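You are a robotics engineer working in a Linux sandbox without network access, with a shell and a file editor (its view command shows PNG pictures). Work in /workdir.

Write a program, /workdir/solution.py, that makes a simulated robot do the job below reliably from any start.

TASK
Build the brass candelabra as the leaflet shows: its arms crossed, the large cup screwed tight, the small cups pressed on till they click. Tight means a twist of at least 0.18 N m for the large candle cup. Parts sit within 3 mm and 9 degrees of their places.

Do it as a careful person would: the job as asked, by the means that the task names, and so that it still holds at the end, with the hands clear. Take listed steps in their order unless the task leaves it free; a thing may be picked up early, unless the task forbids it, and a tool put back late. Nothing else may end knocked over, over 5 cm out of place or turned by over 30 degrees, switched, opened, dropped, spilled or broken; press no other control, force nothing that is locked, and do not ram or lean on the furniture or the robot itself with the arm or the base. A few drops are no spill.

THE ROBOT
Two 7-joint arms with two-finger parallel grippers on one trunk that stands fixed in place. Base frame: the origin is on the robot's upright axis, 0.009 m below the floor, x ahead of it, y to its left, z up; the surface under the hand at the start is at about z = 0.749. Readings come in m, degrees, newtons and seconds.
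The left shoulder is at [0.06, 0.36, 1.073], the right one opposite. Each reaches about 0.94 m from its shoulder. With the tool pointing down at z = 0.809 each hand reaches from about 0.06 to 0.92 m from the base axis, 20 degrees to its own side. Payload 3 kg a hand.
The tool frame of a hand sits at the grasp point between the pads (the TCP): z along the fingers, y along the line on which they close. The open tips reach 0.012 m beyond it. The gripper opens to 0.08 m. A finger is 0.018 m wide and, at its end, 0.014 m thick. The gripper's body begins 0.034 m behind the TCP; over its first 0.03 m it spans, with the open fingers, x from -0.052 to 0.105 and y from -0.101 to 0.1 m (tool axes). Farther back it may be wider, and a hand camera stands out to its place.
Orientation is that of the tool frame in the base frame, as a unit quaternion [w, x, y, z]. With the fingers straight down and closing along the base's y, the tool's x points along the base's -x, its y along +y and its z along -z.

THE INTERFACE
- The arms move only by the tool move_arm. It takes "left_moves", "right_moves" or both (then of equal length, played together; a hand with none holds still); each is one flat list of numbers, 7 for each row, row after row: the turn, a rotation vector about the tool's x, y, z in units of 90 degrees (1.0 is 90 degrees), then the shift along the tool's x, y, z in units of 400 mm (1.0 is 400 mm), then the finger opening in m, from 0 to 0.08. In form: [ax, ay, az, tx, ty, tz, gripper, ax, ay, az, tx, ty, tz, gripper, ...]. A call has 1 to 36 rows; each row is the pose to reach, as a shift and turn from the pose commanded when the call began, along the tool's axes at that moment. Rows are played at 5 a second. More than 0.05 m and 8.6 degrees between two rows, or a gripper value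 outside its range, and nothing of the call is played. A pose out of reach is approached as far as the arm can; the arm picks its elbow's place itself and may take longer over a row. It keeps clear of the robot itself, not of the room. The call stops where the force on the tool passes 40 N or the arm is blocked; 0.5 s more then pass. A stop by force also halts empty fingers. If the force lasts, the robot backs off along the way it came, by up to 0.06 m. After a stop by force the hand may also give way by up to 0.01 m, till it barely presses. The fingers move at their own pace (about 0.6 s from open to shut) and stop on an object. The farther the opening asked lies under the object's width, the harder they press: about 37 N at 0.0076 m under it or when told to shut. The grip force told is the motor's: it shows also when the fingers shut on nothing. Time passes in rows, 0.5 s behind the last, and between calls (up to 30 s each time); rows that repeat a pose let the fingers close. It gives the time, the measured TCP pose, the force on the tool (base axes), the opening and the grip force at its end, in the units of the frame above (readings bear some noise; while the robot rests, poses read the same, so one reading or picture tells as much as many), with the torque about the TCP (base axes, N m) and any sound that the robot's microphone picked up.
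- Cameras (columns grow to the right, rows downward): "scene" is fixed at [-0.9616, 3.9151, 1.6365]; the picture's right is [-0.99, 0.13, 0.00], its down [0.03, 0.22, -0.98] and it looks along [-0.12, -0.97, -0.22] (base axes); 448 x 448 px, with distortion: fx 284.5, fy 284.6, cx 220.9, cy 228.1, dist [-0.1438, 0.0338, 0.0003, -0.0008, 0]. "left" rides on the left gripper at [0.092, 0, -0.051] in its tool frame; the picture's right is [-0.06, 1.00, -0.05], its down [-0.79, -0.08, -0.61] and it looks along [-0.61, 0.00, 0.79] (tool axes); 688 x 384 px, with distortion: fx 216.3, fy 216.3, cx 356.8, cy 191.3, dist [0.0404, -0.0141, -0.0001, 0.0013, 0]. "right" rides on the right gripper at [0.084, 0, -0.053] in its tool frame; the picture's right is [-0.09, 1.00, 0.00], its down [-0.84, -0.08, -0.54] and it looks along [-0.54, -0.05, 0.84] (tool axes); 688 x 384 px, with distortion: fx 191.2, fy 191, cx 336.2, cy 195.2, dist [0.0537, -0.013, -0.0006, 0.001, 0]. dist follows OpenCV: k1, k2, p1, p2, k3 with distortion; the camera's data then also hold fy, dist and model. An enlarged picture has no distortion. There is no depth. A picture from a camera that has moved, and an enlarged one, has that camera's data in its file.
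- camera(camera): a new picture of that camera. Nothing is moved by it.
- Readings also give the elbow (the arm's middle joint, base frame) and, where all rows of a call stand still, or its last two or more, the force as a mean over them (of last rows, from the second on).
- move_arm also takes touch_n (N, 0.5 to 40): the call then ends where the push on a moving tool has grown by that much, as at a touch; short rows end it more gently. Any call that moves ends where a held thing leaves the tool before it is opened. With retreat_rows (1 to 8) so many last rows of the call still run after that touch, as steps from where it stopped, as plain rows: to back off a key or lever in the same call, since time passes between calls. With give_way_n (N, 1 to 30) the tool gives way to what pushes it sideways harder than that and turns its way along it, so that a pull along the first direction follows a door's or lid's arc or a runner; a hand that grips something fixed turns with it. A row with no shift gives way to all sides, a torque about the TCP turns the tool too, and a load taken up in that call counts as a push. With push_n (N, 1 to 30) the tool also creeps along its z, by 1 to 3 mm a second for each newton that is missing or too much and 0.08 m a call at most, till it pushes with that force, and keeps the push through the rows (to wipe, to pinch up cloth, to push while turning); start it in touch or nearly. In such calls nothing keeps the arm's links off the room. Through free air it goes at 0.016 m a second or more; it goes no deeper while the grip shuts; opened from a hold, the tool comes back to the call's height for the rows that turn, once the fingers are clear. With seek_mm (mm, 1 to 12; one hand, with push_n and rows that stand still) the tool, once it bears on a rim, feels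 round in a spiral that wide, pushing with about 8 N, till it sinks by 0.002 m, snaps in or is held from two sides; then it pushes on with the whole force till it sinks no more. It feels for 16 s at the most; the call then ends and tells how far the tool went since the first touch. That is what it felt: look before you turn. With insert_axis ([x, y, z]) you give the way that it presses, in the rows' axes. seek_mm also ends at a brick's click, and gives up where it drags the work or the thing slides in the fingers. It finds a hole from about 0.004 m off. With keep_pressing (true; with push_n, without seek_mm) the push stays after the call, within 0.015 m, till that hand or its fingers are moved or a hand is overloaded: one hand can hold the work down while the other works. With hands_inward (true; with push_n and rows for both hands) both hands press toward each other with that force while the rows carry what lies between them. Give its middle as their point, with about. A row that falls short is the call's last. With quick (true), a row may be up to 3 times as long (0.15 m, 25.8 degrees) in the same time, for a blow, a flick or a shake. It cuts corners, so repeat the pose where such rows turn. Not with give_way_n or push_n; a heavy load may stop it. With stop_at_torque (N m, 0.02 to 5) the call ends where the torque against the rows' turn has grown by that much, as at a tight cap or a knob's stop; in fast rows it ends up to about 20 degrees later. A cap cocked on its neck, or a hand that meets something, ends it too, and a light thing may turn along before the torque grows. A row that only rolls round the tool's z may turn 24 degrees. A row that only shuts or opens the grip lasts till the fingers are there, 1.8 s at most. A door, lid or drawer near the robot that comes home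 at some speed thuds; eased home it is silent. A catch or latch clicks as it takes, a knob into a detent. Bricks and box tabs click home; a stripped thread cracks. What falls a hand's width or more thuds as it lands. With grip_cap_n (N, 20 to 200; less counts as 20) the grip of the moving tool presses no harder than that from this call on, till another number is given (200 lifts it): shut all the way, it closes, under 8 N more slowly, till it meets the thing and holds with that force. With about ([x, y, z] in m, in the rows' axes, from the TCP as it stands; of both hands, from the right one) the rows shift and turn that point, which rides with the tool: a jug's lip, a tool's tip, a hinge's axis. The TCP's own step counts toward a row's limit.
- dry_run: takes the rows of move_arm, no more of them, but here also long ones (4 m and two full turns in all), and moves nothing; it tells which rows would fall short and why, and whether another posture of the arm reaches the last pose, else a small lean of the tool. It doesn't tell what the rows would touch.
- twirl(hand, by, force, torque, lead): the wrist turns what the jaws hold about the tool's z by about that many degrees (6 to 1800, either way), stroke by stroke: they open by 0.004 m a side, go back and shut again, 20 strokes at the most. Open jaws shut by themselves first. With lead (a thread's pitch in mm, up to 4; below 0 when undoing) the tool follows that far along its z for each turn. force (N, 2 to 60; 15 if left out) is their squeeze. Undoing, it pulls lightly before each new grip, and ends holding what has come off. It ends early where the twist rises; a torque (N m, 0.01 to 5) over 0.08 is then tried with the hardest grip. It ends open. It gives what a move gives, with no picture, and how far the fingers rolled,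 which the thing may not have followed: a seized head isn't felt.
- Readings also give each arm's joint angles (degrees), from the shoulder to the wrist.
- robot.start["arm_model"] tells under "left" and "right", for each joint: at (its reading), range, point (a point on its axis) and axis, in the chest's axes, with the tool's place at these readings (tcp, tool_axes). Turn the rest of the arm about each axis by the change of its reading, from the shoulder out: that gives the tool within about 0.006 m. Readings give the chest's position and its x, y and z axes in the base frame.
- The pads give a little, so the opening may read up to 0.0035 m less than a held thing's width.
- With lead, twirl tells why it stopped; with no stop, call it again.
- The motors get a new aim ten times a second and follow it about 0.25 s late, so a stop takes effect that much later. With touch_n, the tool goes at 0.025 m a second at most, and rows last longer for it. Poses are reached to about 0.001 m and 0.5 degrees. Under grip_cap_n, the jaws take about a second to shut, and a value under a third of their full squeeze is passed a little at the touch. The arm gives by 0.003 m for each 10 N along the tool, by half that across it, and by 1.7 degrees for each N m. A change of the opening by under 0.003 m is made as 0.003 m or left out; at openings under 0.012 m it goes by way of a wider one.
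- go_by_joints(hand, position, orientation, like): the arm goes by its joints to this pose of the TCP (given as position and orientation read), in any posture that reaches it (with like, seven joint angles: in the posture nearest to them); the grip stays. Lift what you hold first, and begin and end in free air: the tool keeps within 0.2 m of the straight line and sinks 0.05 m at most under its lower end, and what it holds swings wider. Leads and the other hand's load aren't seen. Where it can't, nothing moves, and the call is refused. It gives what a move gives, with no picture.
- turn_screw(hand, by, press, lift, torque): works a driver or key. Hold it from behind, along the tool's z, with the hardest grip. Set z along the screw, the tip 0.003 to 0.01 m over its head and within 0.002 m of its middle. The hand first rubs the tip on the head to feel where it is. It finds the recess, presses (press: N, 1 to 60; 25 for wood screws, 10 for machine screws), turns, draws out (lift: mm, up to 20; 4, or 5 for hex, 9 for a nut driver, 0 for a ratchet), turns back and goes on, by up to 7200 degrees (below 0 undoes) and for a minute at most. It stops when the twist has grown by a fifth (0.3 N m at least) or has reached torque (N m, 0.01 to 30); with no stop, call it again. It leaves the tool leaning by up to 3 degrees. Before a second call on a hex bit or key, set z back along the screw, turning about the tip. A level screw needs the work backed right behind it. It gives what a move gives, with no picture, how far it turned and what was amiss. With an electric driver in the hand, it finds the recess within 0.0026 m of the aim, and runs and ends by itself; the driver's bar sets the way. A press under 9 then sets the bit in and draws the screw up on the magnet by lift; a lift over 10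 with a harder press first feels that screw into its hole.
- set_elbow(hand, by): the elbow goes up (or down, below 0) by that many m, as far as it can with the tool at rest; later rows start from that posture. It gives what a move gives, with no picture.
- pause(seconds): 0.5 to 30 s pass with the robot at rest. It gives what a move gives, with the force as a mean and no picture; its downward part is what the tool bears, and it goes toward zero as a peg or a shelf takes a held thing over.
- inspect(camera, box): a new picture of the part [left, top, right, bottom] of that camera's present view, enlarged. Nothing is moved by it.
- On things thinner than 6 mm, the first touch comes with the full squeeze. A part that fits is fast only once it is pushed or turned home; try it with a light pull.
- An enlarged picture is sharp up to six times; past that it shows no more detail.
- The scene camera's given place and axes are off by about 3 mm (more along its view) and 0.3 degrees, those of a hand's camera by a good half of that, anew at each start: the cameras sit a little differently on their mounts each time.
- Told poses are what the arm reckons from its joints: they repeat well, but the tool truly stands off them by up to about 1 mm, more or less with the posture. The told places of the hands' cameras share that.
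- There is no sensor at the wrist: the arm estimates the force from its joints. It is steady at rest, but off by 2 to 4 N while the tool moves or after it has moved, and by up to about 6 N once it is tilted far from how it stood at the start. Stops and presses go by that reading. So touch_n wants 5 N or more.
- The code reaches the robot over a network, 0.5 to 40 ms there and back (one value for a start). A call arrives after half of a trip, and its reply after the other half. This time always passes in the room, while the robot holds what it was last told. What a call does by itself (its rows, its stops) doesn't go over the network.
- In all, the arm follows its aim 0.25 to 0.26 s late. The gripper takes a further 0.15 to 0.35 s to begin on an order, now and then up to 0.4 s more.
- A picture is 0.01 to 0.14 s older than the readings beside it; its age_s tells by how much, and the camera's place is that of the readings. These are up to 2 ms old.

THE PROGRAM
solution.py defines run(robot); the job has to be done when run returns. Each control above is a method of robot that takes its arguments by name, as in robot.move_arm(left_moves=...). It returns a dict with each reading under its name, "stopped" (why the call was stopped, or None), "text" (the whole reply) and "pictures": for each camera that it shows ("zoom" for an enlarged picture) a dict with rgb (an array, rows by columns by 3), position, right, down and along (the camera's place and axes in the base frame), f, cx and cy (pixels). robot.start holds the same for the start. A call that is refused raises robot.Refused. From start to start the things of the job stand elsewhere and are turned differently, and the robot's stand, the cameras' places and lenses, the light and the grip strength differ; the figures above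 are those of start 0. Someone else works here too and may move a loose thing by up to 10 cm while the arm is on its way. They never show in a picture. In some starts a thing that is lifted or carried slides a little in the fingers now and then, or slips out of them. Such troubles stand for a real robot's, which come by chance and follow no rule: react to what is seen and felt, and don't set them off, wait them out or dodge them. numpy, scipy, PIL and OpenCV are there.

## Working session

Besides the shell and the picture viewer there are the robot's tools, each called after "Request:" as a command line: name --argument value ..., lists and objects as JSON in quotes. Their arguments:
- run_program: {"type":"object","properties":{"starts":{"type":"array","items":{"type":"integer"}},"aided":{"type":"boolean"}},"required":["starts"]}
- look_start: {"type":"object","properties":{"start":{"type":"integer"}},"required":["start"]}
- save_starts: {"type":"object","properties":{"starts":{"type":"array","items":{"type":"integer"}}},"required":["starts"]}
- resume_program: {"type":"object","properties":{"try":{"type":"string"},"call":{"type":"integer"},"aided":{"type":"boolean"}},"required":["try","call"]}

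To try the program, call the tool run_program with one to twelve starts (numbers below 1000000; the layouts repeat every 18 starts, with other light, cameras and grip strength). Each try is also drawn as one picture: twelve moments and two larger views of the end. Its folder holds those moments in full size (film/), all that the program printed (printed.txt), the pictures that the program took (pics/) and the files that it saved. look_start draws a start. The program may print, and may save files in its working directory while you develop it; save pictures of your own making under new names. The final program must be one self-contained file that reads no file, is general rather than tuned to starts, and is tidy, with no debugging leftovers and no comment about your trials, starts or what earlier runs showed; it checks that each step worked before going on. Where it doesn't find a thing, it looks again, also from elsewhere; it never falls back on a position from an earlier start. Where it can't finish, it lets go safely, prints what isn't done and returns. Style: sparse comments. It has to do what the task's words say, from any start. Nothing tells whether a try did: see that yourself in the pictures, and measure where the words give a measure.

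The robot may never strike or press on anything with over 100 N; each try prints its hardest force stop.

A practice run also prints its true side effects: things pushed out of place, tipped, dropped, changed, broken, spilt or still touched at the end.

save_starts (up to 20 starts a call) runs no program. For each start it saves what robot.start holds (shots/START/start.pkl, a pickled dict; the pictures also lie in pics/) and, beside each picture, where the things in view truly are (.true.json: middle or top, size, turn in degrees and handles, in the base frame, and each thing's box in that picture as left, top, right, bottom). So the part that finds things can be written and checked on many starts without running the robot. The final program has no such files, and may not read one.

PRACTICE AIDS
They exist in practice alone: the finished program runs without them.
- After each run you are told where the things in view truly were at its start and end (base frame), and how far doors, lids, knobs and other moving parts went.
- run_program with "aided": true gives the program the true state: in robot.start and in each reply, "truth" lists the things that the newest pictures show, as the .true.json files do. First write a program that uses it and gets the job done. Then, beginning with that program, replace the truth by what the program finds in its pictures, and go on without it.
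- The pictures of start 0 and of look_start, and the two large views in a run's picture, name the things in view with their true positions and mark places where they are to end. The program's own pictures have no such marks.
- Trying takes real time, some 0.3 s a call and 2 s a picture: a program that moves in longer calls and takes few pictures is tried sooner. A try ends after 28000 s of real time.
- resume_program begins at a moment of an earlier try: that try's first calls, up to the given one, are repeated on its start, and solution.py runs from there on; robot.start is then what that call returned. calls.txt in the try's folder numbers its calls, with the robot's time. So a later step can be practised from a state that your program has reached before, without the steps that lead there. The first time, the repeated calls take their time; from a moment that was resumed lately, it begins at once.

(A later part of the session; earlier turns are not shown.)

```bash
        wishes = [abs(t - tilt) / 15 + (0 if yaw is None else abs(wrap(y - yaw)) / 25) for y, t in angles]
        return cheapest(zip(self.rate(hand, poses, self.obstacles(hand), WIDE) + wishes, poses))

    def sightings(self, hand, post, R):
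        """Two places near the post from which the camera sees it past the load."""
        tip, obstacles, options = post.on_axis(post.shape.height), self.obstacles(hand), []
        shifts = np.concatenate([ring(radius, gap, 10) for radius in (0.025, 0.045) for gap in (0.016, 0.035)])
        places = tip + shifts - R @ hand.load.p
        joints, strain = hand.linkage.inverse([(p, R) for p in places])
        usable = (strain < np.inf) & (hand.clearance(joints, obstacles, hand.opening, hand.load) > 0.004)
        for p, shift in zip(places[usable], shifts[usable]):
            camera = hand.lens.carried(p, R)
            hidden = grow(camera.outline(hand.load.carried(p, R), camera.fingers((p, R), hand.opening)), 3)
            pixels = camera.project(post.world(post.shape.skin))
            seen = camera.shows(pixels, 8) & (sample(hidden, pixels) == 0)
            options.append((5 * norm(shift) - 2 * seen.mean(), p, unit(camera.p - tip)))
        pairs = itertools.combinations(options, 2)
        return cheapest((a[0] + b[0] - 4 * min(norm(a[2] - b[2]), 0.33), (a[1], b[1])) for a, b in pairs)[1]


E
cat > src/f_work.py <<'E'
# ---------------------------------------------------------------- the work

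LOOKOUTS = (((0.58, 0.38), (0.58, 0.1)), ((0.45, 0.22), (0.7, 0.2), (0.5, -0.08), (0.6, 0.55)))
GOOD_FIT = 0.42
TOUCH = 6.0
TIGHT, PITCH = 0.3, 1.25
TRIES = 9


def chosen(option, what):
    if not np.isfinite(option[0]):
        raise Trouble(f"no arm can {what}")
    return option[1]


class Scout:
    """Finds the things on the table."""

    def __init__(self, bench, hands, planner):
        self.bench, self.hands, self.planner = bench, hands, planner
        self.mat_tones, self.doubts = {}, []

    def travel(self, hand, p, R):
        for other in self.hands:
            if other is not hand and norm(other.p - other.park[0]) > 0.02:
                other.travel(*other.park, self.planner.obstacles(other))
        hand.travel(p, R, self.planner.obstacles(hand))

    def on_mat(self, hand, shot):
        cells = self.bench.cells()[::2, ::2].reshape(-1, 3)
        table = np.abs(cells[:, :2] - (0.65, 0)).max(1) < 0.3 if self.bench.borders is None else self.bench.inset(cells) > 0
        self.mat_tones.setdefault(hand, shot.tell_from_mat(cells[table], self.mat_tones.get(hand)))
        return shot

    def lookouts(self, places, hands):
        for hand, (x, y) in itertools.product(hands, places):
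            if hand.grip < WIDE:
                hand.set_grip(WIDE)
            self.travel(hand, np.array([x, hand.side * y, self.bench.z + 0.455]), attitude(0, 25))
            yield hand

    def find_foot(self):
        """Finds the foot roughly, and maps the table on the way."""
        bench, shots = self.bench, []
        for places in LOOKOUTS:
            shots += [self.on_mat(hand, hand.photo()) for hand in self.lookouts(places, self.hands)]
            disc = fit_size(shots, Body(DISC, bench.find_disc(shots), np.eye(3), bench.scale), 20)
            dbg('disc', disc.p, disc.scale, disc.score)  #D
            if disc.score > GOOD_FIT:
                return disc, shots
        raise Trouble("the foot is not to be seen")

    def study_foot(self, hand):
        """Measures the foot from five sides, and with it how the hand's camera sits."""
        bench, foot, views = self.bench, self.bench.foot, []
        outward, hand.eye_error = heading(foot.p - hand.linkage.shoulder), np.zeros(6)
        for yaw, tilt, distance in ((0, 30, 0.05), (0, -25, 0.05), (90, 0, 0.1), (-30, 0, 0.05), (-150, 15, 0.05)):
            option = self.planner.viewpoint(hand, foot.on_axis(TIP), distance, outward + hand.side * yaw, tilt)
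            self.travel(hand, *chosen(option, "look at the rod"))
            views.append((hand.zoom(foot.world(DISC.hull), 0.012), hand.zoom(foot.world(rod_shape(165).hull), 0.014)))
        bench.foot, hand.eye_error = calibrate(foot, *zip(*views))
        bench.z, bench.scale = bench.foot.p[2], bench.foot.scale
        dbg('foot', hand.name, bench.foot.p, heading(bench.foot.R[:, 0]), bench.scale * 1e3, hand.eye_error * [1e3, 1e3, 1e3, 1, 1, 1])  #D
        return bench.foot

    def get_bearings(self):
        bench = self.bench
        disc, shots = self.find_foot()
        bench.foot, bench.z = disc.with_shape(FOOT), disc.p[2]
        for shot in shots:
            bench.note_mat(shot)
        bench.map_out()
        first, second = map(self.study_foot, self.hands[::-1])
        spin = wrap(heading(first.R[:, 0]) - heading(second.R[:, 0]), 90) / 2
        bench.foot = second.moved((first.p - second.p) / 2, spin * UP, (first.scale / second.scale - 1) / 2)
        bench.z, bench.scale = bench.foot.p[2], bench.foot.scale

    def look(self, hand):
        """Brings the list of loose parts up to date with what the hand sees from where it is."""
        bench, shot = self.bench, self.on_mat(hand, hand.photo())
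        unhidden = shot.behind(*bench.built())
        bench.loose = [part for part in bench.loose if not bench.is_gone(unhidden, part)]
        for outline in bench.strangers(shot, bench.built() + bench.loose)[:14]:
            close = self.on_mat(hand, hand.zoom(outline, 0.02))
            found = bench.recognise(close, outline, bench.built() + bench.loose)
            dbg('  see', outline.mean(0), [(f.shape.name, round(f.tilt), round(f.score, 2)) for f in found[:2]])  #D
            if found and found[0].score > max([GOOD_FIT] + [other.score + 0.06 for other in found[1:]]):
                bench.loose.append(found[0])
            else:
                self.doubts.append(outline.mean(0))

    def look_closer(self):
        """Gives hands that stand over the things that could not be made out."""
        seen, doubts, self.doubts = [], self.doubts, []
        for spot in doubts:
            if all(norm((spot - place)[:2]) > 0.03 for place in seen + [part.centre for part in self.bench.loose]):
                seen.append(spot)
                outward = heading(spot - self.bench.foot.p)
                cost, (hand, pose) = cheapest((cost, (hand, pose)) for hand in self.hands for cost, pose in
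                                              [self.planner.viewpoint(hand, spot, 0.2, outward + 180, 15)])
                if np.isfinite(cost) and len(seen) < 8:
                    self.travel(hand, *pose)
                    yield hand

    def survey(self, wanted):
        """Looks round, from more and more places, till all of the wanted shapes are found."""
        bench, self.doubts = self.bench, []
        hands = sorted(self.hands, key=lambda hand: -norm(hand.p - hand.park[0]))
        for places in LOOKOUTS:
            for hand in itertools.chain(self.lookouts(places[::-1], hands), self.look_closer()):
                self.look(hand)
                if all(len(bench.all_of(shape)) >= wanted.count(shape) for shape in wanted):
                    return
            bench.loose = [part for part in bench.loose if len(bench.all_of(part.shape)) <= wanted.count(part.shape)]


class Builder:
    def __init__(self, robot):
        self.link, self.bench = Link(robot), Bench()
        self.hands = [Hand(name, self.link) for name in HANDS]
        self.planner = Planner(self.bench, self.hands)
        self.scout = Scout(self.bench, self.hands, self.planner)
        self.travel, self.seats, self.tight = self.scout.travel, [], False

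    def missing(self):
        return [*STACK, *[SMALL] * 4][len(self.bench.fitted):]

    def pick(self, grasp):
        bench, hand, shape, shots = self.bench, grasp.hand, grasp.part.shape, []
        dbg('pick', shape.name, hand.name, grasp.part.centre, round(grasp.part.tilt), 'yaw', grasp.yaw, 'tilt', grasp.tilt)  #D
        hand.set_grip(grasp.opening)
        self.travel(hand, *grasp.pose(HOVER))
        self.scout.look(hand)
        sticks_up = grasp.load.world(shape.skin)
        near = 0.02 - sticks_up[np.abs(sticks_up[:, 0]) < 0.02, 2].min()
        for back, reach, rise in ((min(near, 0.05), 9, 0), (0.0, 4, 1.2)):
            if grasp.part not in bench.loose:
                raise Trouble(f"the {shape.name} is no longer where it was")
            bench.loose.remove(grasp.part)
            shots.append(hand.zoom(grasp.part.world(shape.hull), 0.001 * reach + 0.003))
            old = grasp.part  #D
            grasp.part = locate(shots, grasp.part, (reach / 3, reach / 3, rise), shape.play(grasp.part.tilt), reach)
            alone = locate(shots[-1:], grasp.part, (0.3, 0.3, 0), reach=1)
            dbg('   fit', (grasp.part.p - old.p) * 1e3, grasp.part.score, alone.score)  #D
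            if alone.score < GOOD_FIT:
                raise Trouble(f"the {shape.name} is not as it seemed")
            bench.loose.append(grasp.part)
            if hand.move(*grasp.pose(back), 0.015 if back else 0.005, touch_n=None if back else 8)["stopped"]:
                raise Trouble(f"the hand met something by the {shape.name}")
        hand.settle(*grasp.pose(), 0.0005)
        hand.set_grip(0)
        bench.loose.remove(grasp.part)
        dbg('   grip', hand.opening, grasp.width, (hand.p - grasp.pose()[0]) * 1e3)  #D
        if not -0.008 < hand.opening - grasp.width < 0.003:
            hand.set_grip(grasp.opening)
            raise Trouble(f"the fingers missed the {shape.name}")
        load = grasp.part.seen_from(hand.p, hand.R)
        hand.load = load.moved((0, -load.world(grasp.point)[1], 0))
        self.study_load(hand)  #D
        hand.move(hand.p + 0.03 * UP, step=0.008)

    @staticmethod
    def study_load(hand):
        """Measures how the load sits in the fingers."""
        tool, load = (hand.p, hand.R), hand.load
        shot = hand.zoom(load.carried(*tool).world(load.shape.hull[np.abs(load.shape.hull[:, 0]) < 60]), 0.01)
        best = None
        for slide, pivot in ((0, 0), (0.006, 0), (0, 14), (0, -14), (0.012, 0), (0.006, 14), (0.006, -14)):
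            guess = load.moved(-slide * UP @ tool[1], (0, pivot, 0), pivot=PAD * UP).carried(*tool)
            found = locate([shot], guess, (2, 0.7, 2), (1, 4, load.shape in ARMS), 5, tool[0], tool[1])
            best = found if best is None or found.score > best.score + 0.03 else best
            if best.score > 0.55:
                break
        new = best.seen_from(*tool)  #D
        dbg('   load', (new.centre - load.centre) * 1e3, turn_vector(new.R @ load.R.T), best.score, slide, pivot)  #D
        if best.score > 0.35:
            hand.load = best.seen_from(*tool)

    def set_down(self, hand, p, R):
        bench = self.bench
        self.travel(hand, p + 0.04 * UP, R)
        self.study_load(hand)
        tilt = np.degrees(np.arcsin(R[2, 0]))
        rest = bench.z - hand.load.carried(np.zeros(3), R).lowest
        floor = max(rest - 0.003, bench.z + lowest_tcp(tilt) - 0.001)
        hand.move(np.r_[p[:2], floor + 0.009], R, 0.005, touch_n=TOUCH)
        reply = hand.move(np.r_[p[:2], floor], R, 0.001, touch_n=TOUCH)
        dbg('   set', round(tilt), (hand.p[2] - rest) * 1e3, bool(reply["stopped"]), hand.reading("contact_force"))  #D
        body = hand.load.carried(hand.p, hand.R)
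        hand.let_go()
        hand.move(hand.p - 0.06 * R[:, 2] + 0.003 * UP, step=0.01)
        rests = [0] if body.tilt < RIGHTS_ITSELF[body.shape] else RESTS[body.shape]
        rest = min(rests, key=lambda rest: abs(rest - body.tilt))
        bench.loose.append(bench.resting(body.shape, body.centre if rest else body.p, heading(body.R[:, 0]), rest))

    def shift(self, parts, seat):
        """Moves one of the parts to an open place, upright if it can; or else the neighbour that is in its way."""
        takers = self.planner.takers(seat)
        option = self.planner.indirect(parts, takers)
        neighbours = sorted(self.bench.loose, key=lambda other: norm(other.centre - parts[0].centre))
        for other in neighbours[1:4]:
            if not np.isfinite(option[0]):
                option = self.planner.indirect([other], takers)
        grasp, pose = chosen(option, f"get at the {seat.shape.name}")
        dbg('shift', option[0], pose[0])  #D
        self.pick(grasp)
        self.set_down(grasp.hand, *pose)

    def sight(self, hand, seat, R):
        """The seat, as the loaded hand sees it from two places close by."""
        (post, _), shots = post_under(seat), []
        places = self.planner.sightings(hand, post, R)
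        if places is None:
            raise Trouble(f"the {post.shape.name} can't be seen past the {seat.shape.name}")
        self.travel(hand, places[0], R)
        for p in places:
            hand.settle(p, R, 0.005)
            shots.append(hand.zoom(post.world(post.shape.hull), 0.01).behind(hand.load.carried(hand.p, hand.R)))
        found = max((locate(shots, post, (reach / 3, reach / 3, 1), reach=reach) for reach in (3, 10)),
                    key=lambda body: body.score)
        dbg('   sight', (found.p - post.p) * 1e3, found.score)  #D
        if found.score < GOOD_FIT:
            raise Trouble(f"the {post.shape.name} is not where it was")
        return seat.moved(found.p - post.p)

    @staticmethod
    def thread_on(hand, seat):
        """Lowers the load over its rod or peg, feeling round where it catches."""
        load, top, scale = hand.load, post_under(seat)[1], seat.scale
        held = hand.R @ load.R
        if load.carried(hand.p, hand.R).tilt > 14:
            raise Trouble(f"the {seat.shape.name} has turned in the fingers")
        spin = wrap(heading(seat.R[:, 0]) - heading(held[:, 0]), 180) if seat.shape in ARMS else 0
        R = turn_z(spin) @ turn(np.degrees(np.cross(held[:, 2], UP))) @ hand.R
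        blind = seat.shape in (LARGE, SMALL)
        goal = top - 9 if blind else max(release_height(seat, load), 1)
        enough = top - 4 if blind else goal + 2.5
        catches = [top] if blind else [top, top - TIP + SHOULDER]
        sideways = np.array([np.cross(R[:, 1], UP), R[:, 1]])
        offsets = [(0, 0), *(point[:2] for radius in (0.7, 1.4, 2.1) for point in ring(radius, 0, 8)[[0, 4, 2, 6, 1, 5, 3, 7]])]
        start = top + 3
        for count, offset in enumerate(offsets):
            frame = turn_z((0, 2.5, -2.5)[(count + 3) // 8 % 3] * (seat.shape in ARMS)) @ R
            base = seat.p + 0.001 * np.array(offset) @ sideways - frame @ load.p
            hand.settle(base + start * scale * UP, frame, 0.0002)
            heights = [start]
            while heights[-1] > goal:
                careful = any(-3 < heights[-1] - catch < 6 for catch in catches + [0]) or blind
                heights.append(max(goal, heights[-1] - (1.5 if careful else 5)))
            for first in range(1, len(heights), 36):
                drops = np.array(heights[first:first + 36]) - heights[first - 1]
                if hand.play(np.c_[np.zeros((len(drops), 3)), np.outer(drops * scale, UP) @ frame / 0.4], touch_n=TOUCH)["stopped"]:
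                    break
            height = (hand.p - base)[2] / scale
            dbg('   thread', count, 'height', height, 'top', top, 'goal', goal, (hand.p - base)[:2] * 1e3, hand.reading("contact_force"))  #D
            if height < enough:
                return
            start = min(top + 3, height + 3)
            hand.move(hand.p + (start - height) * scale * UP)
        hand.move(hand.p + (top + 20 - start) * scale * UP, step=0.005)
        raise Trouble(f"the {seat.shape.name} does not go on")

    @staticmethod
    def press(hand):
        down = unit(-UP @ hand.R * [0.5, 0.5, 1]).tolist()
        for force in (14, 19, 23, 27, 30):
            reply = hand.play(np.zeros((5, 6)), push_n=force, insert_axis=down)
            dbg('   press', force, hand.p, hand.reading("contact_force"))  #D
            if any(sound in line for line in reply["text"].splitlines() if "heard" in line for sound in ("snap", "click")):
                return True
        return False

    def seen_at(self, hand, seat):
        """The part as the hand sees it at or near its seat."""
        shot = hand.zoom(seat.world(seat.shape.hull), 0.008)
        if seat.shape not in (LARGE, SMALL):
            shot = shot.behind(self.bench.foot.with_shape(rod_shape(STACK[seat.shape] + min(seat.shape.height, HUB if seat.shape in ARMS else 99))))
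        found = locate([shot], seat, (0.6, 0.6, 2.5), (1, 1, 2.5 * (seat.shape in ARMS)), 6)
        dbg('   seen', (found.centre - seat.centre) * 1e3, turn_vector(found.R @ seat.R.T), found.score)  #D
        return found

    def mount(self, place):
        """One step toward having a part at this place on the foot; tells whether it is there now."""
        bench, seat = self.bench, self.bench.on_foot(place)
        if not bench.all_of(seat.shape):
            self.scout.survey(self.missing())
        parts = bench.all_of(seat.shape)
        if not parts:
            raise Trouble(f"no {seat.shape.name} is to be found")
        cost, plan = self.planner.direct(parts, seat)
        dbg('MOUNT', seat.shape.name, cost)  #D
        if not np.isfinite(cost):
            self.shift(parts, seat)
            return False
        grasp, R = plan
        hand = grasp.hand
        self.pick(grasp)
        seat = self.sight(hand, seat, R)
        self.study_load(hand)
        self.thread_on(hand, seat)
        if seat.shape is SMALL and not self.press(hand):
            dbg('NO SNAP')  #D
        hand.let_go()
        hand.move(hand.p - 0.06 * hand.R[:, 2], step=0.012)
        found = self.seen_at(hand, seat)
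        bench.fitted.append(place)
        return True

    def tighten(self):
        seat = self.bench.on_foot(self.bench.fitted[-1])
        options = []
        for hand in self.hands:
            R = attitude(heading(seat.p - hand.linkage.shoulder) - hand.side * 42)
            poses = [(seat.on_axis(37), R)]
            options.append((self.planner.rate(hand, poses, self.planner.obstacles(hand), 0.06, [(0.07, 0)])[0], (hand, R)))
        hand, R = chosen(cheapest(options), "turn the large cup")
        hand.set_grip(0.05)
        shots, cup = [], seat.moved(0.005 * UP)
        for rise in (0.07, 0.025):
            self.travel(hand, seat.on_axis(37) + rise * UP, R)
            shots.append(hand.zoom(cup.world(LARGE.hull), 0.008))
        cup = locate(shots, cup, (1, 1, 3), (2, 2, 0), 6)
        dbg('cup', (cup.p - seat.p) * 1e3, cup.tilt, cup.score)  #D
        hand.move(cup.on_axis(32), R, 0.005, touch_n=8)
        hand.settle(cup.on_axis(32), R)
        for _ in range(5):
            reply = self.link.call("twirl", hand=hand.name, by=900, torque=TIGHT, lead=PITCH)
            dbg('twirl', (hand.p - seat.on_axis(32)) * 1e3, reply["stopped"])  #D
            if reply["stopped"]:
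                break
        hand.set_grip(0.05)
        hand.move(hand.p + 0.04 * UP, step=0.01)
        found = self.seen_at(hand, seat)
        self.tight = True
        return True

    def make_room(self):
        """Moves the parts away that the finished candelabra would leave hard to get at."""
        built = [self.bench.foot, *map(self.bench.on_foot, self.seats)]
        for part in list(self.bench.loose):
            if part.shape is not LONG and norm((part.centre - self.bench.foot.p)[:2]) < 0.25:
                tilts = tilt_costs(part.shape) if part.tilt < 10 else TILTS
                families = (family for tilt in tilts for hand in self.hands for family in grasp_families(hand, part, tilt))
                if not any(self.planner.best_grasp(family, built)[0] < 1.5 for family in families):
                    self.shift([part], next(seat for seat in built if seat.shape is part.shape))
                    return False
        return True

    def recover(self):
        for hand in self.hands:
            if hand.load is not None:
                part = hand.load.carried(hand.p, hand.R)
                spots = list(self.planner.free_spots(hand, part, [hand]))
                option = self.planner.best_setting(hand, hand.load, spots, self.planner.obstacles(hand))
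                self.set_down(hand, *chosen(option, f"set the {part.shape.name} down"))
            elif hand.p[2] < self.bench.z + 0.07:
                hand.move(hand.p - 0.06 * hand.R[:, 2], step=0.01)

    def persist(self, step, *arguments):
        reason = "it took too many steps"
        for _ in range(TRIES):
            try:
                self.recover()
                if step(*arguments):
                    return
            except Trouble as trouble:
                reason = str(trouble)
                dbg('TROUBLE', reason)  #D
        raise Trouble(reason)

    def build(self):
        for hand in self.hands:
            hand.move(np.r_[hand.p[:2], max(hand.p[2], self.bench.z + 0.39)], step=0.04)
            hand.swing(*hand.park, hand.park_joints)
        self.scout.get_bearings()
        self.scout.survey(self.missing())
        self.seats = self.planner.seats()
        for place in self.seats:
            if place.shape is LONG:
                self.persist(self.make_room)
            self.persist(self.mount, place)
            if place.shape is LARGE:
                self.persist(self.tighten)

    def finish(self):
        for hand in self.hands:
            self.travel(hand, *hand.park)


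def run(robot):
    builder = Builder(robot)
    try:
        builder.build()
    except Trouble as trouble:
        print(f"Not finished, as {trouble}. Not fitted: {', '.join(shape.name for shape in builder.missing())}.")
    builder.finish()
E
python - <<'E'
import re
def sub(f,a,b):
    s=open(f).read(); assert a in s,(f,a); open(f,'w').write(s.replace(a,b))
A,B,C,D=['/workdir/src/'+n for n in('a_shapes.py','b_vision.py','c_arms.py','d_bench.py')]
sub(A,'''BOSS, SHOULDER, TIP, HUB, PEG = 32.0, 178.0, 206.0, 18.0, 36.0
THREAD = Lathe([(0, SHOULDER), (4, SHOULDER), (4, 204.8), (3.05, TIP, SHARP), (0, TIP)])
''','''BOSS, SHOULDER, TIP = 32.0, 178.0, 206.0
HUB, CUP_SEAT, PEG = 18.0, 28.0, 36.0


def thread(low):
    return Lathe([(0, low), (4, low), (4, 204.8), (3.05, TIP, SHARP), (0, TIP)])
''')
sub(A,'Shape("rod", THREAD, *(','Shape("rod", thread(max(low, SHOULDER)), *(')
sub('/workdir/src/e_plans.py','''    shape = rod_shape(max(height, 150)) if height < SHOULDER else Shape("rod", thread(height))
    return Body(shape, seat''','''    return Body(rod_shape(max(height, 150)), seat''')
sub(A,'def rod_shape(low):','@functools.cache\ndef rod_shape(low):'); sub(A,'import itertools','import functools\nimport itertools')
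sub('/workdir/src/e_plans.py','def lowest_tcp','@functools.cache\ndef lowest_tcp')
sub(A,"COUNT = {**dict.fromkeys(STACK, 1), SMALL: 4}\n","")
sub(A,"        return self.shape is other.shape and self.R[:, 2] @ other.R[:, 2] > 0.9","""        aligned = self.R[:, 2] @ other.R[:, 2]
        return self.shape is other.shape and (abs(aligned) if self.shape in (BALL, SPOOL) else aligned) > 0.8""")
sub(B,'''    def outline(self, body''','''    def fingers(self, tool, opening):
        return self.draw([self.project(tool[0] + piece @ tool[1].T) for piece in hand_pieces(opening)])

    def outline(self, body''')
sub(B,"camera.draw([camera.project(tool[0] + piece @ tool[1].T) for piece in hand_pieces(opening)])","camera.fingers(tool, opening)")
s=open(B).read(); a=s.index('def locate(')
open(B,'w').write(s[:a]+'''def locate(shots, body, shift, spin=(0, 0, 0), reach=4.0, pivot=None, axes=np.eye(3), growth=0.0):
    """Fits a body that is off by about shift (mm) and spin (degrees) along and about the axes."""
    spread = np.r_[np.multiply(shift, 1e-3), spin, growth]
    free = np.eye(7)[spread > 0]
    pivot = body.centre if pivot is None else pivot

    def placed(x):
        x = x @ free
        return body.moved(axes @ x[:3], axes @ x[3:6], x[6], pivot)

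    x, score = fit(lambda x: [(shot, placed(x)) for shot in shots], free @ spread, reach)
    found = placed(x)
    found.score = score
    return found


def fit_size(shots, body, reach):
    return locate(shots, body, (5, 5, 10), reach=reach, growth=0.05)


def calibrate(foot, disc_shots, rod_shots):
    """The foot's place, turn and size and the camera's error, from pictures that one hand took all round it."""
    def alone(shot, body, height, depth, spin, reach):
        axes = shot.camera.facing(body.on_axis(height), 1, 1).R
        body = locate([shot], body, (reach / 2.5, reach / 2.5, depth), reach=reach, axes=axes)
        return locate([shot], body, (0.4, 0.4, 0), (0, 0, spin), 1.5) if spin else body

    def unpack(x):
        return foot.moved(x[:3] / 1000, growth=x[3] / 100), x[4:] / [1000, 1000, 1000, 10, 10, 10]

    def misfit(x, sights):
        guess, error = unpack(x)
        gaps = [0.08 * x[4:]]
        for shot, body, height, trust in sights:
            camera, point = shot.camera.adjusted(error), body.on_axis(height)
            told = (point - shot.camera.p) @ shot.camera.R * guess.scale / body.scale
            true = (guess.on_axis(height) - camera.p) @ camera.R
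            gaps += [1000 * (unit(told) * norm(true) - true), [1000 * trust * (norm(told) - norm(true))]]
        return np.concatenate(gaps)

    def solve(sights):
        sights = [sight for sight in sights if sight[1].score > 0.4]
        solution = least_squares(misfit, np.zeros(10), args=(sights,), loss="soft_l1", f_scale=0.3)
        dbg('  calib', len(sights), np.linalg.norm(solution.fun[6:].reshape(-1, 4)[:, :3], axis=1).round(1), solution.fun[9::4].round(1))  #D
        return unpack(solution.x)

    foot = fit_size(disc_shots, foot.with_shape(DISC), 12)
    discs = [(shot, alone(shot, foot, 10, 6, 0, 7), 10, 0.3) for shot in disc_shots]
    rod = solve(discs)[0].with_shape(rod_shape(150))
    rods = [max((alone(shot, rod.moved(spin=yaw * UP), 190, 0, 4, 7) for yaw in range(0, 90, 15)),
                key=lambda body: body.score) for shot in rod_shots]
    for _ in range(2):
        yaws = np.array([heading(body.R[:, 0]) for body in rods])
        middle = min(yaws, key=lambda yaw: np.abs(wrap(yaws - yaw, 90)).sum())
        yaw = middle + np.clip(wrap(yaws - middle, 90), -2, 2).mean()
        dbg('  yaws', wrap(yaws, 90), [round(b.score, 2) for b in rods])  #D
        found, error = solve(discs + [(shot, body, 190, 0) for shot, body in zip(rod_shots, rods)])
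        rod = Body(rod.shape, found.p, turn_z(yaw), found.scale)
        rods = [alone(shot, rod.seen_from(*shot.camera.adjusted(error).pose).carried(*shot.camera.pose), 190, 0, 2, 2)
                for shot in rod_shots]
    if np.median([body.score for body in rods]) < 0.4:
        raise Trouble("the rod is not to be made out")
    return rod.with_shape(FOOT), error


''')
sub(B,'''    def carried(self, p, R):
        return Camera''','''    @property
    def pose(self):
        return self.p, self.R

    def carried(self, p, R):
        return Camera''')
sub(B,'''    def __init__(self, shot, camera, body, reach):
''','''    def __init__(self, shot, body, reach):
        self.camera = camera = shot.camera
''')
sub(B,'''    def shift(self, camera, body):
        return ((camera.project''','''    def shift(self, body):
        return ((self.camera.project''')
sub(B,"trace.shift(*views[i][1:])","trace.shift(views[i][1])")
sub(B,"(shot, camera, body) of","(shot, body) of")
sub(B,'''        self.share = keep.mean()
        if keep.sum() < 12:
            raise Trouble(f"the {body.shape.name} is out of view")
''','''        in_view = keep.sum() >= 12
        keep |= not in_view
''')
sub(B,"np.pad(peak * strength","np.pad(in_view * peak * strength")
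sub(C,'''class Linkage:''','''def box_distance(points, boxes):
    outside = np.maximum(boxes[:, 0] - points[:, None], points[:, None] - boxes[:, 1])
    return np.linalg.norm(np.maximum(outside, 0), axis=-1)


class Linkage:''')
sub(C,'''            outside = np.maximum(np.maximum(boxes[:, 0] - near[:, None], near[:, None] - boxes[:, 1]), 0)
            gaps[i] = (np.linalg.norm(outside, axis=-1) - margins).min(initial=gaps[i])''','''            gaps[i] = (box_distance(near, boxes) - margins).min(initial=gaps[i])''')
sub(C,'''self.R.T @ self.p, self.R.T)
''','''self.R.T @ self.p, self.R.T)
        self.park = np.array([0.33, self.side * 0.62, 1.18]), attitude(self.side * 20)
        self.park_joints = self.linkage.inverse([self.park])[0][0]
''')
sub(C,'''"""Points on the gripper, the wrist and the forearm."""
        centres, radii = self.linkage.balls(*self.linkage.forward(self.joints[None])[:2], self.side)''','''"""Points on the gripper, the wrist and the forearm when they are parked."""
        centres, radii = self.linkage.balls(*self.linkage.forward(self.park_joints[None])[:2], self.side)''')
sub(C,'''        gripper = np.concatenate([corners(*box) for box in hand_boxes(self.opening)])
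        return np.r_[(centres[0, :, None] + radii[:, None, None] * around).reshape(-1, 3), self.p + gripper @ self.R.T]''','''        gripper = self.park[0] + np.concatenate([corners(*box) for box in hand_boxes(WIDE)]) @ self.park[1].T
        return np.r_[(centres[0, :, None] + radii[:, None, None] * around).reshape(-1, 3), gripper]''')
sub(C,'''        return self.link.call("move_arm", **{f"{self.name}_moves": moves}, **options)
''','''        options = {name: value for name, value in options.items() if value is not None}
        return self.act("move_arm", **{f"{self.name}_moves": moves}, **options)
''')
sub(C,'''    def play(self''','''    def act(self, control, **arguments):
        reply = self.link.call(control, **arguments)
        if self.load is not None and self.opening < 0.012:
            name, self.load = self.load.shape.name, None
            self.set_grip(0.03)
            raise Trouble(f"the {name} slipped out of the fingers")
        return reply

    def play(self''')
sub(C,'''        return self.link.call("go_by_joints", hand=self.name, position=p.tolist(), orientation=orientation.tolist(),
                              like''','''        return self.act("go_by_joints", hand=self.name, position=p.tolist(), orientation=orientation.tolist(),
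                        like''')
sub(C,'''    def swing(self''','''    def let_go(self):
        self.load = None
        self.set_grip(self.opening + 0.012)

    def swing(self''')
sub(D,'''    def inset(self''','''    def all_of(self, shape):
        return [part for part in self.loose if part.shape is shape]

    def inset(self''')
sub(D,"        return [self.foot, *map(self.on_foot, self.fitted)]","        return [self.foot, *map(self.on_foot, self.fitted)] if self.foot else []")
sub(D,"        return Obstacles(np.concatenate(points + [self.leaflet]), self.z, self.borders[0] + [0, 0, 0, 0.02])","""        wall = np.array([1, 0, 0, 0.95]) if self.borders is None else self.borders[0]
        return Obstacles(np.concatenate(points + [self.leaflet]), self.z, wall)""")
sub(D,'''        if match.max() < 0.5:
            raise Trouble("the foot is not to be seen")
''','')
E
cat > devtail.py <<'E'

import traceback as _tb
np.set_printoptions(precision=4,suppress=True,linewidth=200)
_ROB=[None]; _OUT=[]
def _f(a):
    if isinstance(a,(float,np.floating)): return '%.4g'%a
    if isinstance(a,np.ndarray): return '['+' '.join('%.4f'%v if np.abs(a).max()<1.5 and np.abs(a).max()>0.7 and len(a)==3 and a[2]>0.7 else '%.2f'%v for v in a)+']'
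    return str(a)
def dbg(*a):
    t=[l[2]['time'] for l in _ROB[0].log[-8:] if 'time' in l[2]]
    _OUT.append('%d %.0f '%(len(_ROB[0].log)-1,t[-1] if t else 0)+' '.join(map(_f,a)))
_run=run
def run(robot):
    robot=_ROB[0]=_Rec(robot); t=_tm.process_time()
    try: _run(robot)
    except Exception: _OUT.append(_tb.format_exc()); print('CRASH',_OUT[-1][-300:])
    finally:
        for i,(n,kw,r) in enumerate(robot.log):
            odd=[l[:110] for l in r.get('text','').split('\n') if any(w in l for w in('heard','leant','slid','slip','left the'))]+([r['refused']] if 'refused' in r else [])
            if odd: _OUT.append(f'{i} {n} {odd}')
        open('dbg.txt','w').write('\n'.join(_OUT)+'\ncpu %.0f\n'%(_tm.process_time()-t)); robot.save()
        print([l for l in _OUT if 'TROUBLE' in l or 'NO SNAP' in l][:8])
E
cat > build.sh <<'E'
#!/bin/bash
cd /workdir
if [ "$1" = final ]; then cat src/[a-y]_*.py | grep -v '#D$' > solution.py; else cat src/[a-y]_*.py rec.py devtail.py > solution.py; fi
python -c "import solution" && wc -l solution.py
E
chmod +x build.sh; ./build.sh; cat >> dv.py <<'E'
def _f(a):
    if isinstance(a,(float,np.floating)): return '%.4g'%a
    if isinstance(a,np.ndarray): return str(a.round(3))
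    return str(a)
def dbg(*a): print(*map(_f,a))
E
cat > t11.py <<'E'
from t4 import *
for k in (0,6):
    H,B,foot,V=load(k)
    for hi in (0,1):
        t=time.time(); f,e=calibrate(Body(FOOT,foot.p+[.002,-.001,.003],np.eye(3),foot.scale*.975),[s for h,tag,s,_ in V if h==hi and tag=='disc'],[s for h,tag,s,_ in V if h==hi and tag=='tip'])
        print(k,hi,(f.p-foot.p)*1e3,wrap(heading(f.R[:,0])-heading(foot.R[:,0]),90),f.scale/foot.scale,e*[1e3,1e3,1e3,1,1,1],time.time()-t)
E
python t11.py
```

```text
1661 solution.py
  calib 4 [0.1 0.1 0.1 0. ] [ 0. -0. -0. -0.]
  yaws [0.449 4.373 0.989 1.268] [0.6, 0.54, 0.64, 0.66]
  calib 8 [0.1 0.2 0.3 0.2 0.3 0.7 0.2 0.3] [ 0.1  0.   0.   0.1 -0.  -0.  -0.  -0. ]
  yaws [-1.372  2.988  0.583  1.412] [0.57, 0.58, 0.65, 0.65]
  calib 8 [0.1 0.1 0.2 0.  0.2 0.5 0.6 0.2] [ 0.  -0.   0.   0.1 -0.  -0.  -0.  -0. ]
0 0 [-0.1148  0.0616 -2.5679] -2.198263251555261 1.0072004808592283 [-0.944  -1.8095  0.8769 -0.2983  0.2586  0.1005] 3.485191822052002
  calib 4 [0.1 0.1 0.1 0. ] [-0.1 -0.1 -0.   0.3]
  yaws [2.489 0.762 1.69  3.804] [0.58, 0.59, 0.56, 0.6]
  calib 8 [0.1 0.2 0.2 0.2 0.5 0.2 0.5 0.3] [-0.1 -0.   0.   0.3  0.   0.   0.  -0. ]
  yaws [2.726 0.954 2.492 4.022] [0.56, 0.6, 0.55, 0.57]
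  calib 8 [0.1 0.2 0.2 0.2 0.5 0.2 0.5 0.3] [-0.1 -0.   0.   0.3  0.   0.   0.   0. ]
0 1 [ 0.0011 -0.362   1.8484] -0.4514419949261992 0.9947591060469002 [-0.7915 -0.1602  0.7744  0.0092 -0.0245 -0.1445] 3.43622088432312
  calib 5 [0.1 0.2 0.1 0.1 0.1] [-0.1  0.  -0.   0.1 -0. ]
  yaws [ -5.882  -3.863  -7.683  -9.748 -31.666] [0.47, 0.53, 0.6, 0.56, 0.65]
  calib 10 [0.3 0.1 0.1 0.2 0.1 0.3 0.  0.2 0.2 0.1] [-0.   0.1 -0.   0.2 -0.1 -0.  -0.   0.  -0.  -0. ]
  yaws [-10.257  -5.754  -7.841 -10.082  -8.405] [0.48, 0.56, 0.6, 0.55, 0.64]
  calib 10 [0.3 0.1 0.2 0.4 0.1 0.5 0.6 0.2 0.5 0.1] [ 0.   0.1  0.   0.3 -0.1  0.  -0.   0.  -0.   0. ]
6 0 [0.2912 1.0692 1.3535] 0.4022260543328855 0.9920478579008285 [ 1.0244 -2.1529  1.0077 -0.1752  0.0078 -0.013 ] 3.6200313568115234
  calib 4 [0.1 0.1 0.1 0. ] [ 0. -0.  0. -0.]
  yaws [-12.452  -8.927 -10.824  -3.002] [0.48, 0.65, 0.69, 0.67]
  calib 8 [0.1 0.2 0.3 0.  3.1 0.4 0.2 0.2] [ 0.  -0.   0.   0.1 -0.  -0.  -0.  -0. ]
  yaws [ -7.643  -7.308 -10.768  -6.483] [0.59, 0.64, 0.7, 0.66]
  calib 8 [0.2 0.2 0.2 0.2 0.2 0.3 0.3 0.5] [ 0.1  0.   0.1  0.1  0.   0.   0.  -0. ]
6 1 [-0.0997 -0.1511 -0.7223] 1.23066211722832 1.0001896008430997 [-1.5071 -1.2791  0.6684 -0.2146 -0.0024 -0.027 ] 3.2021613121032715
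```

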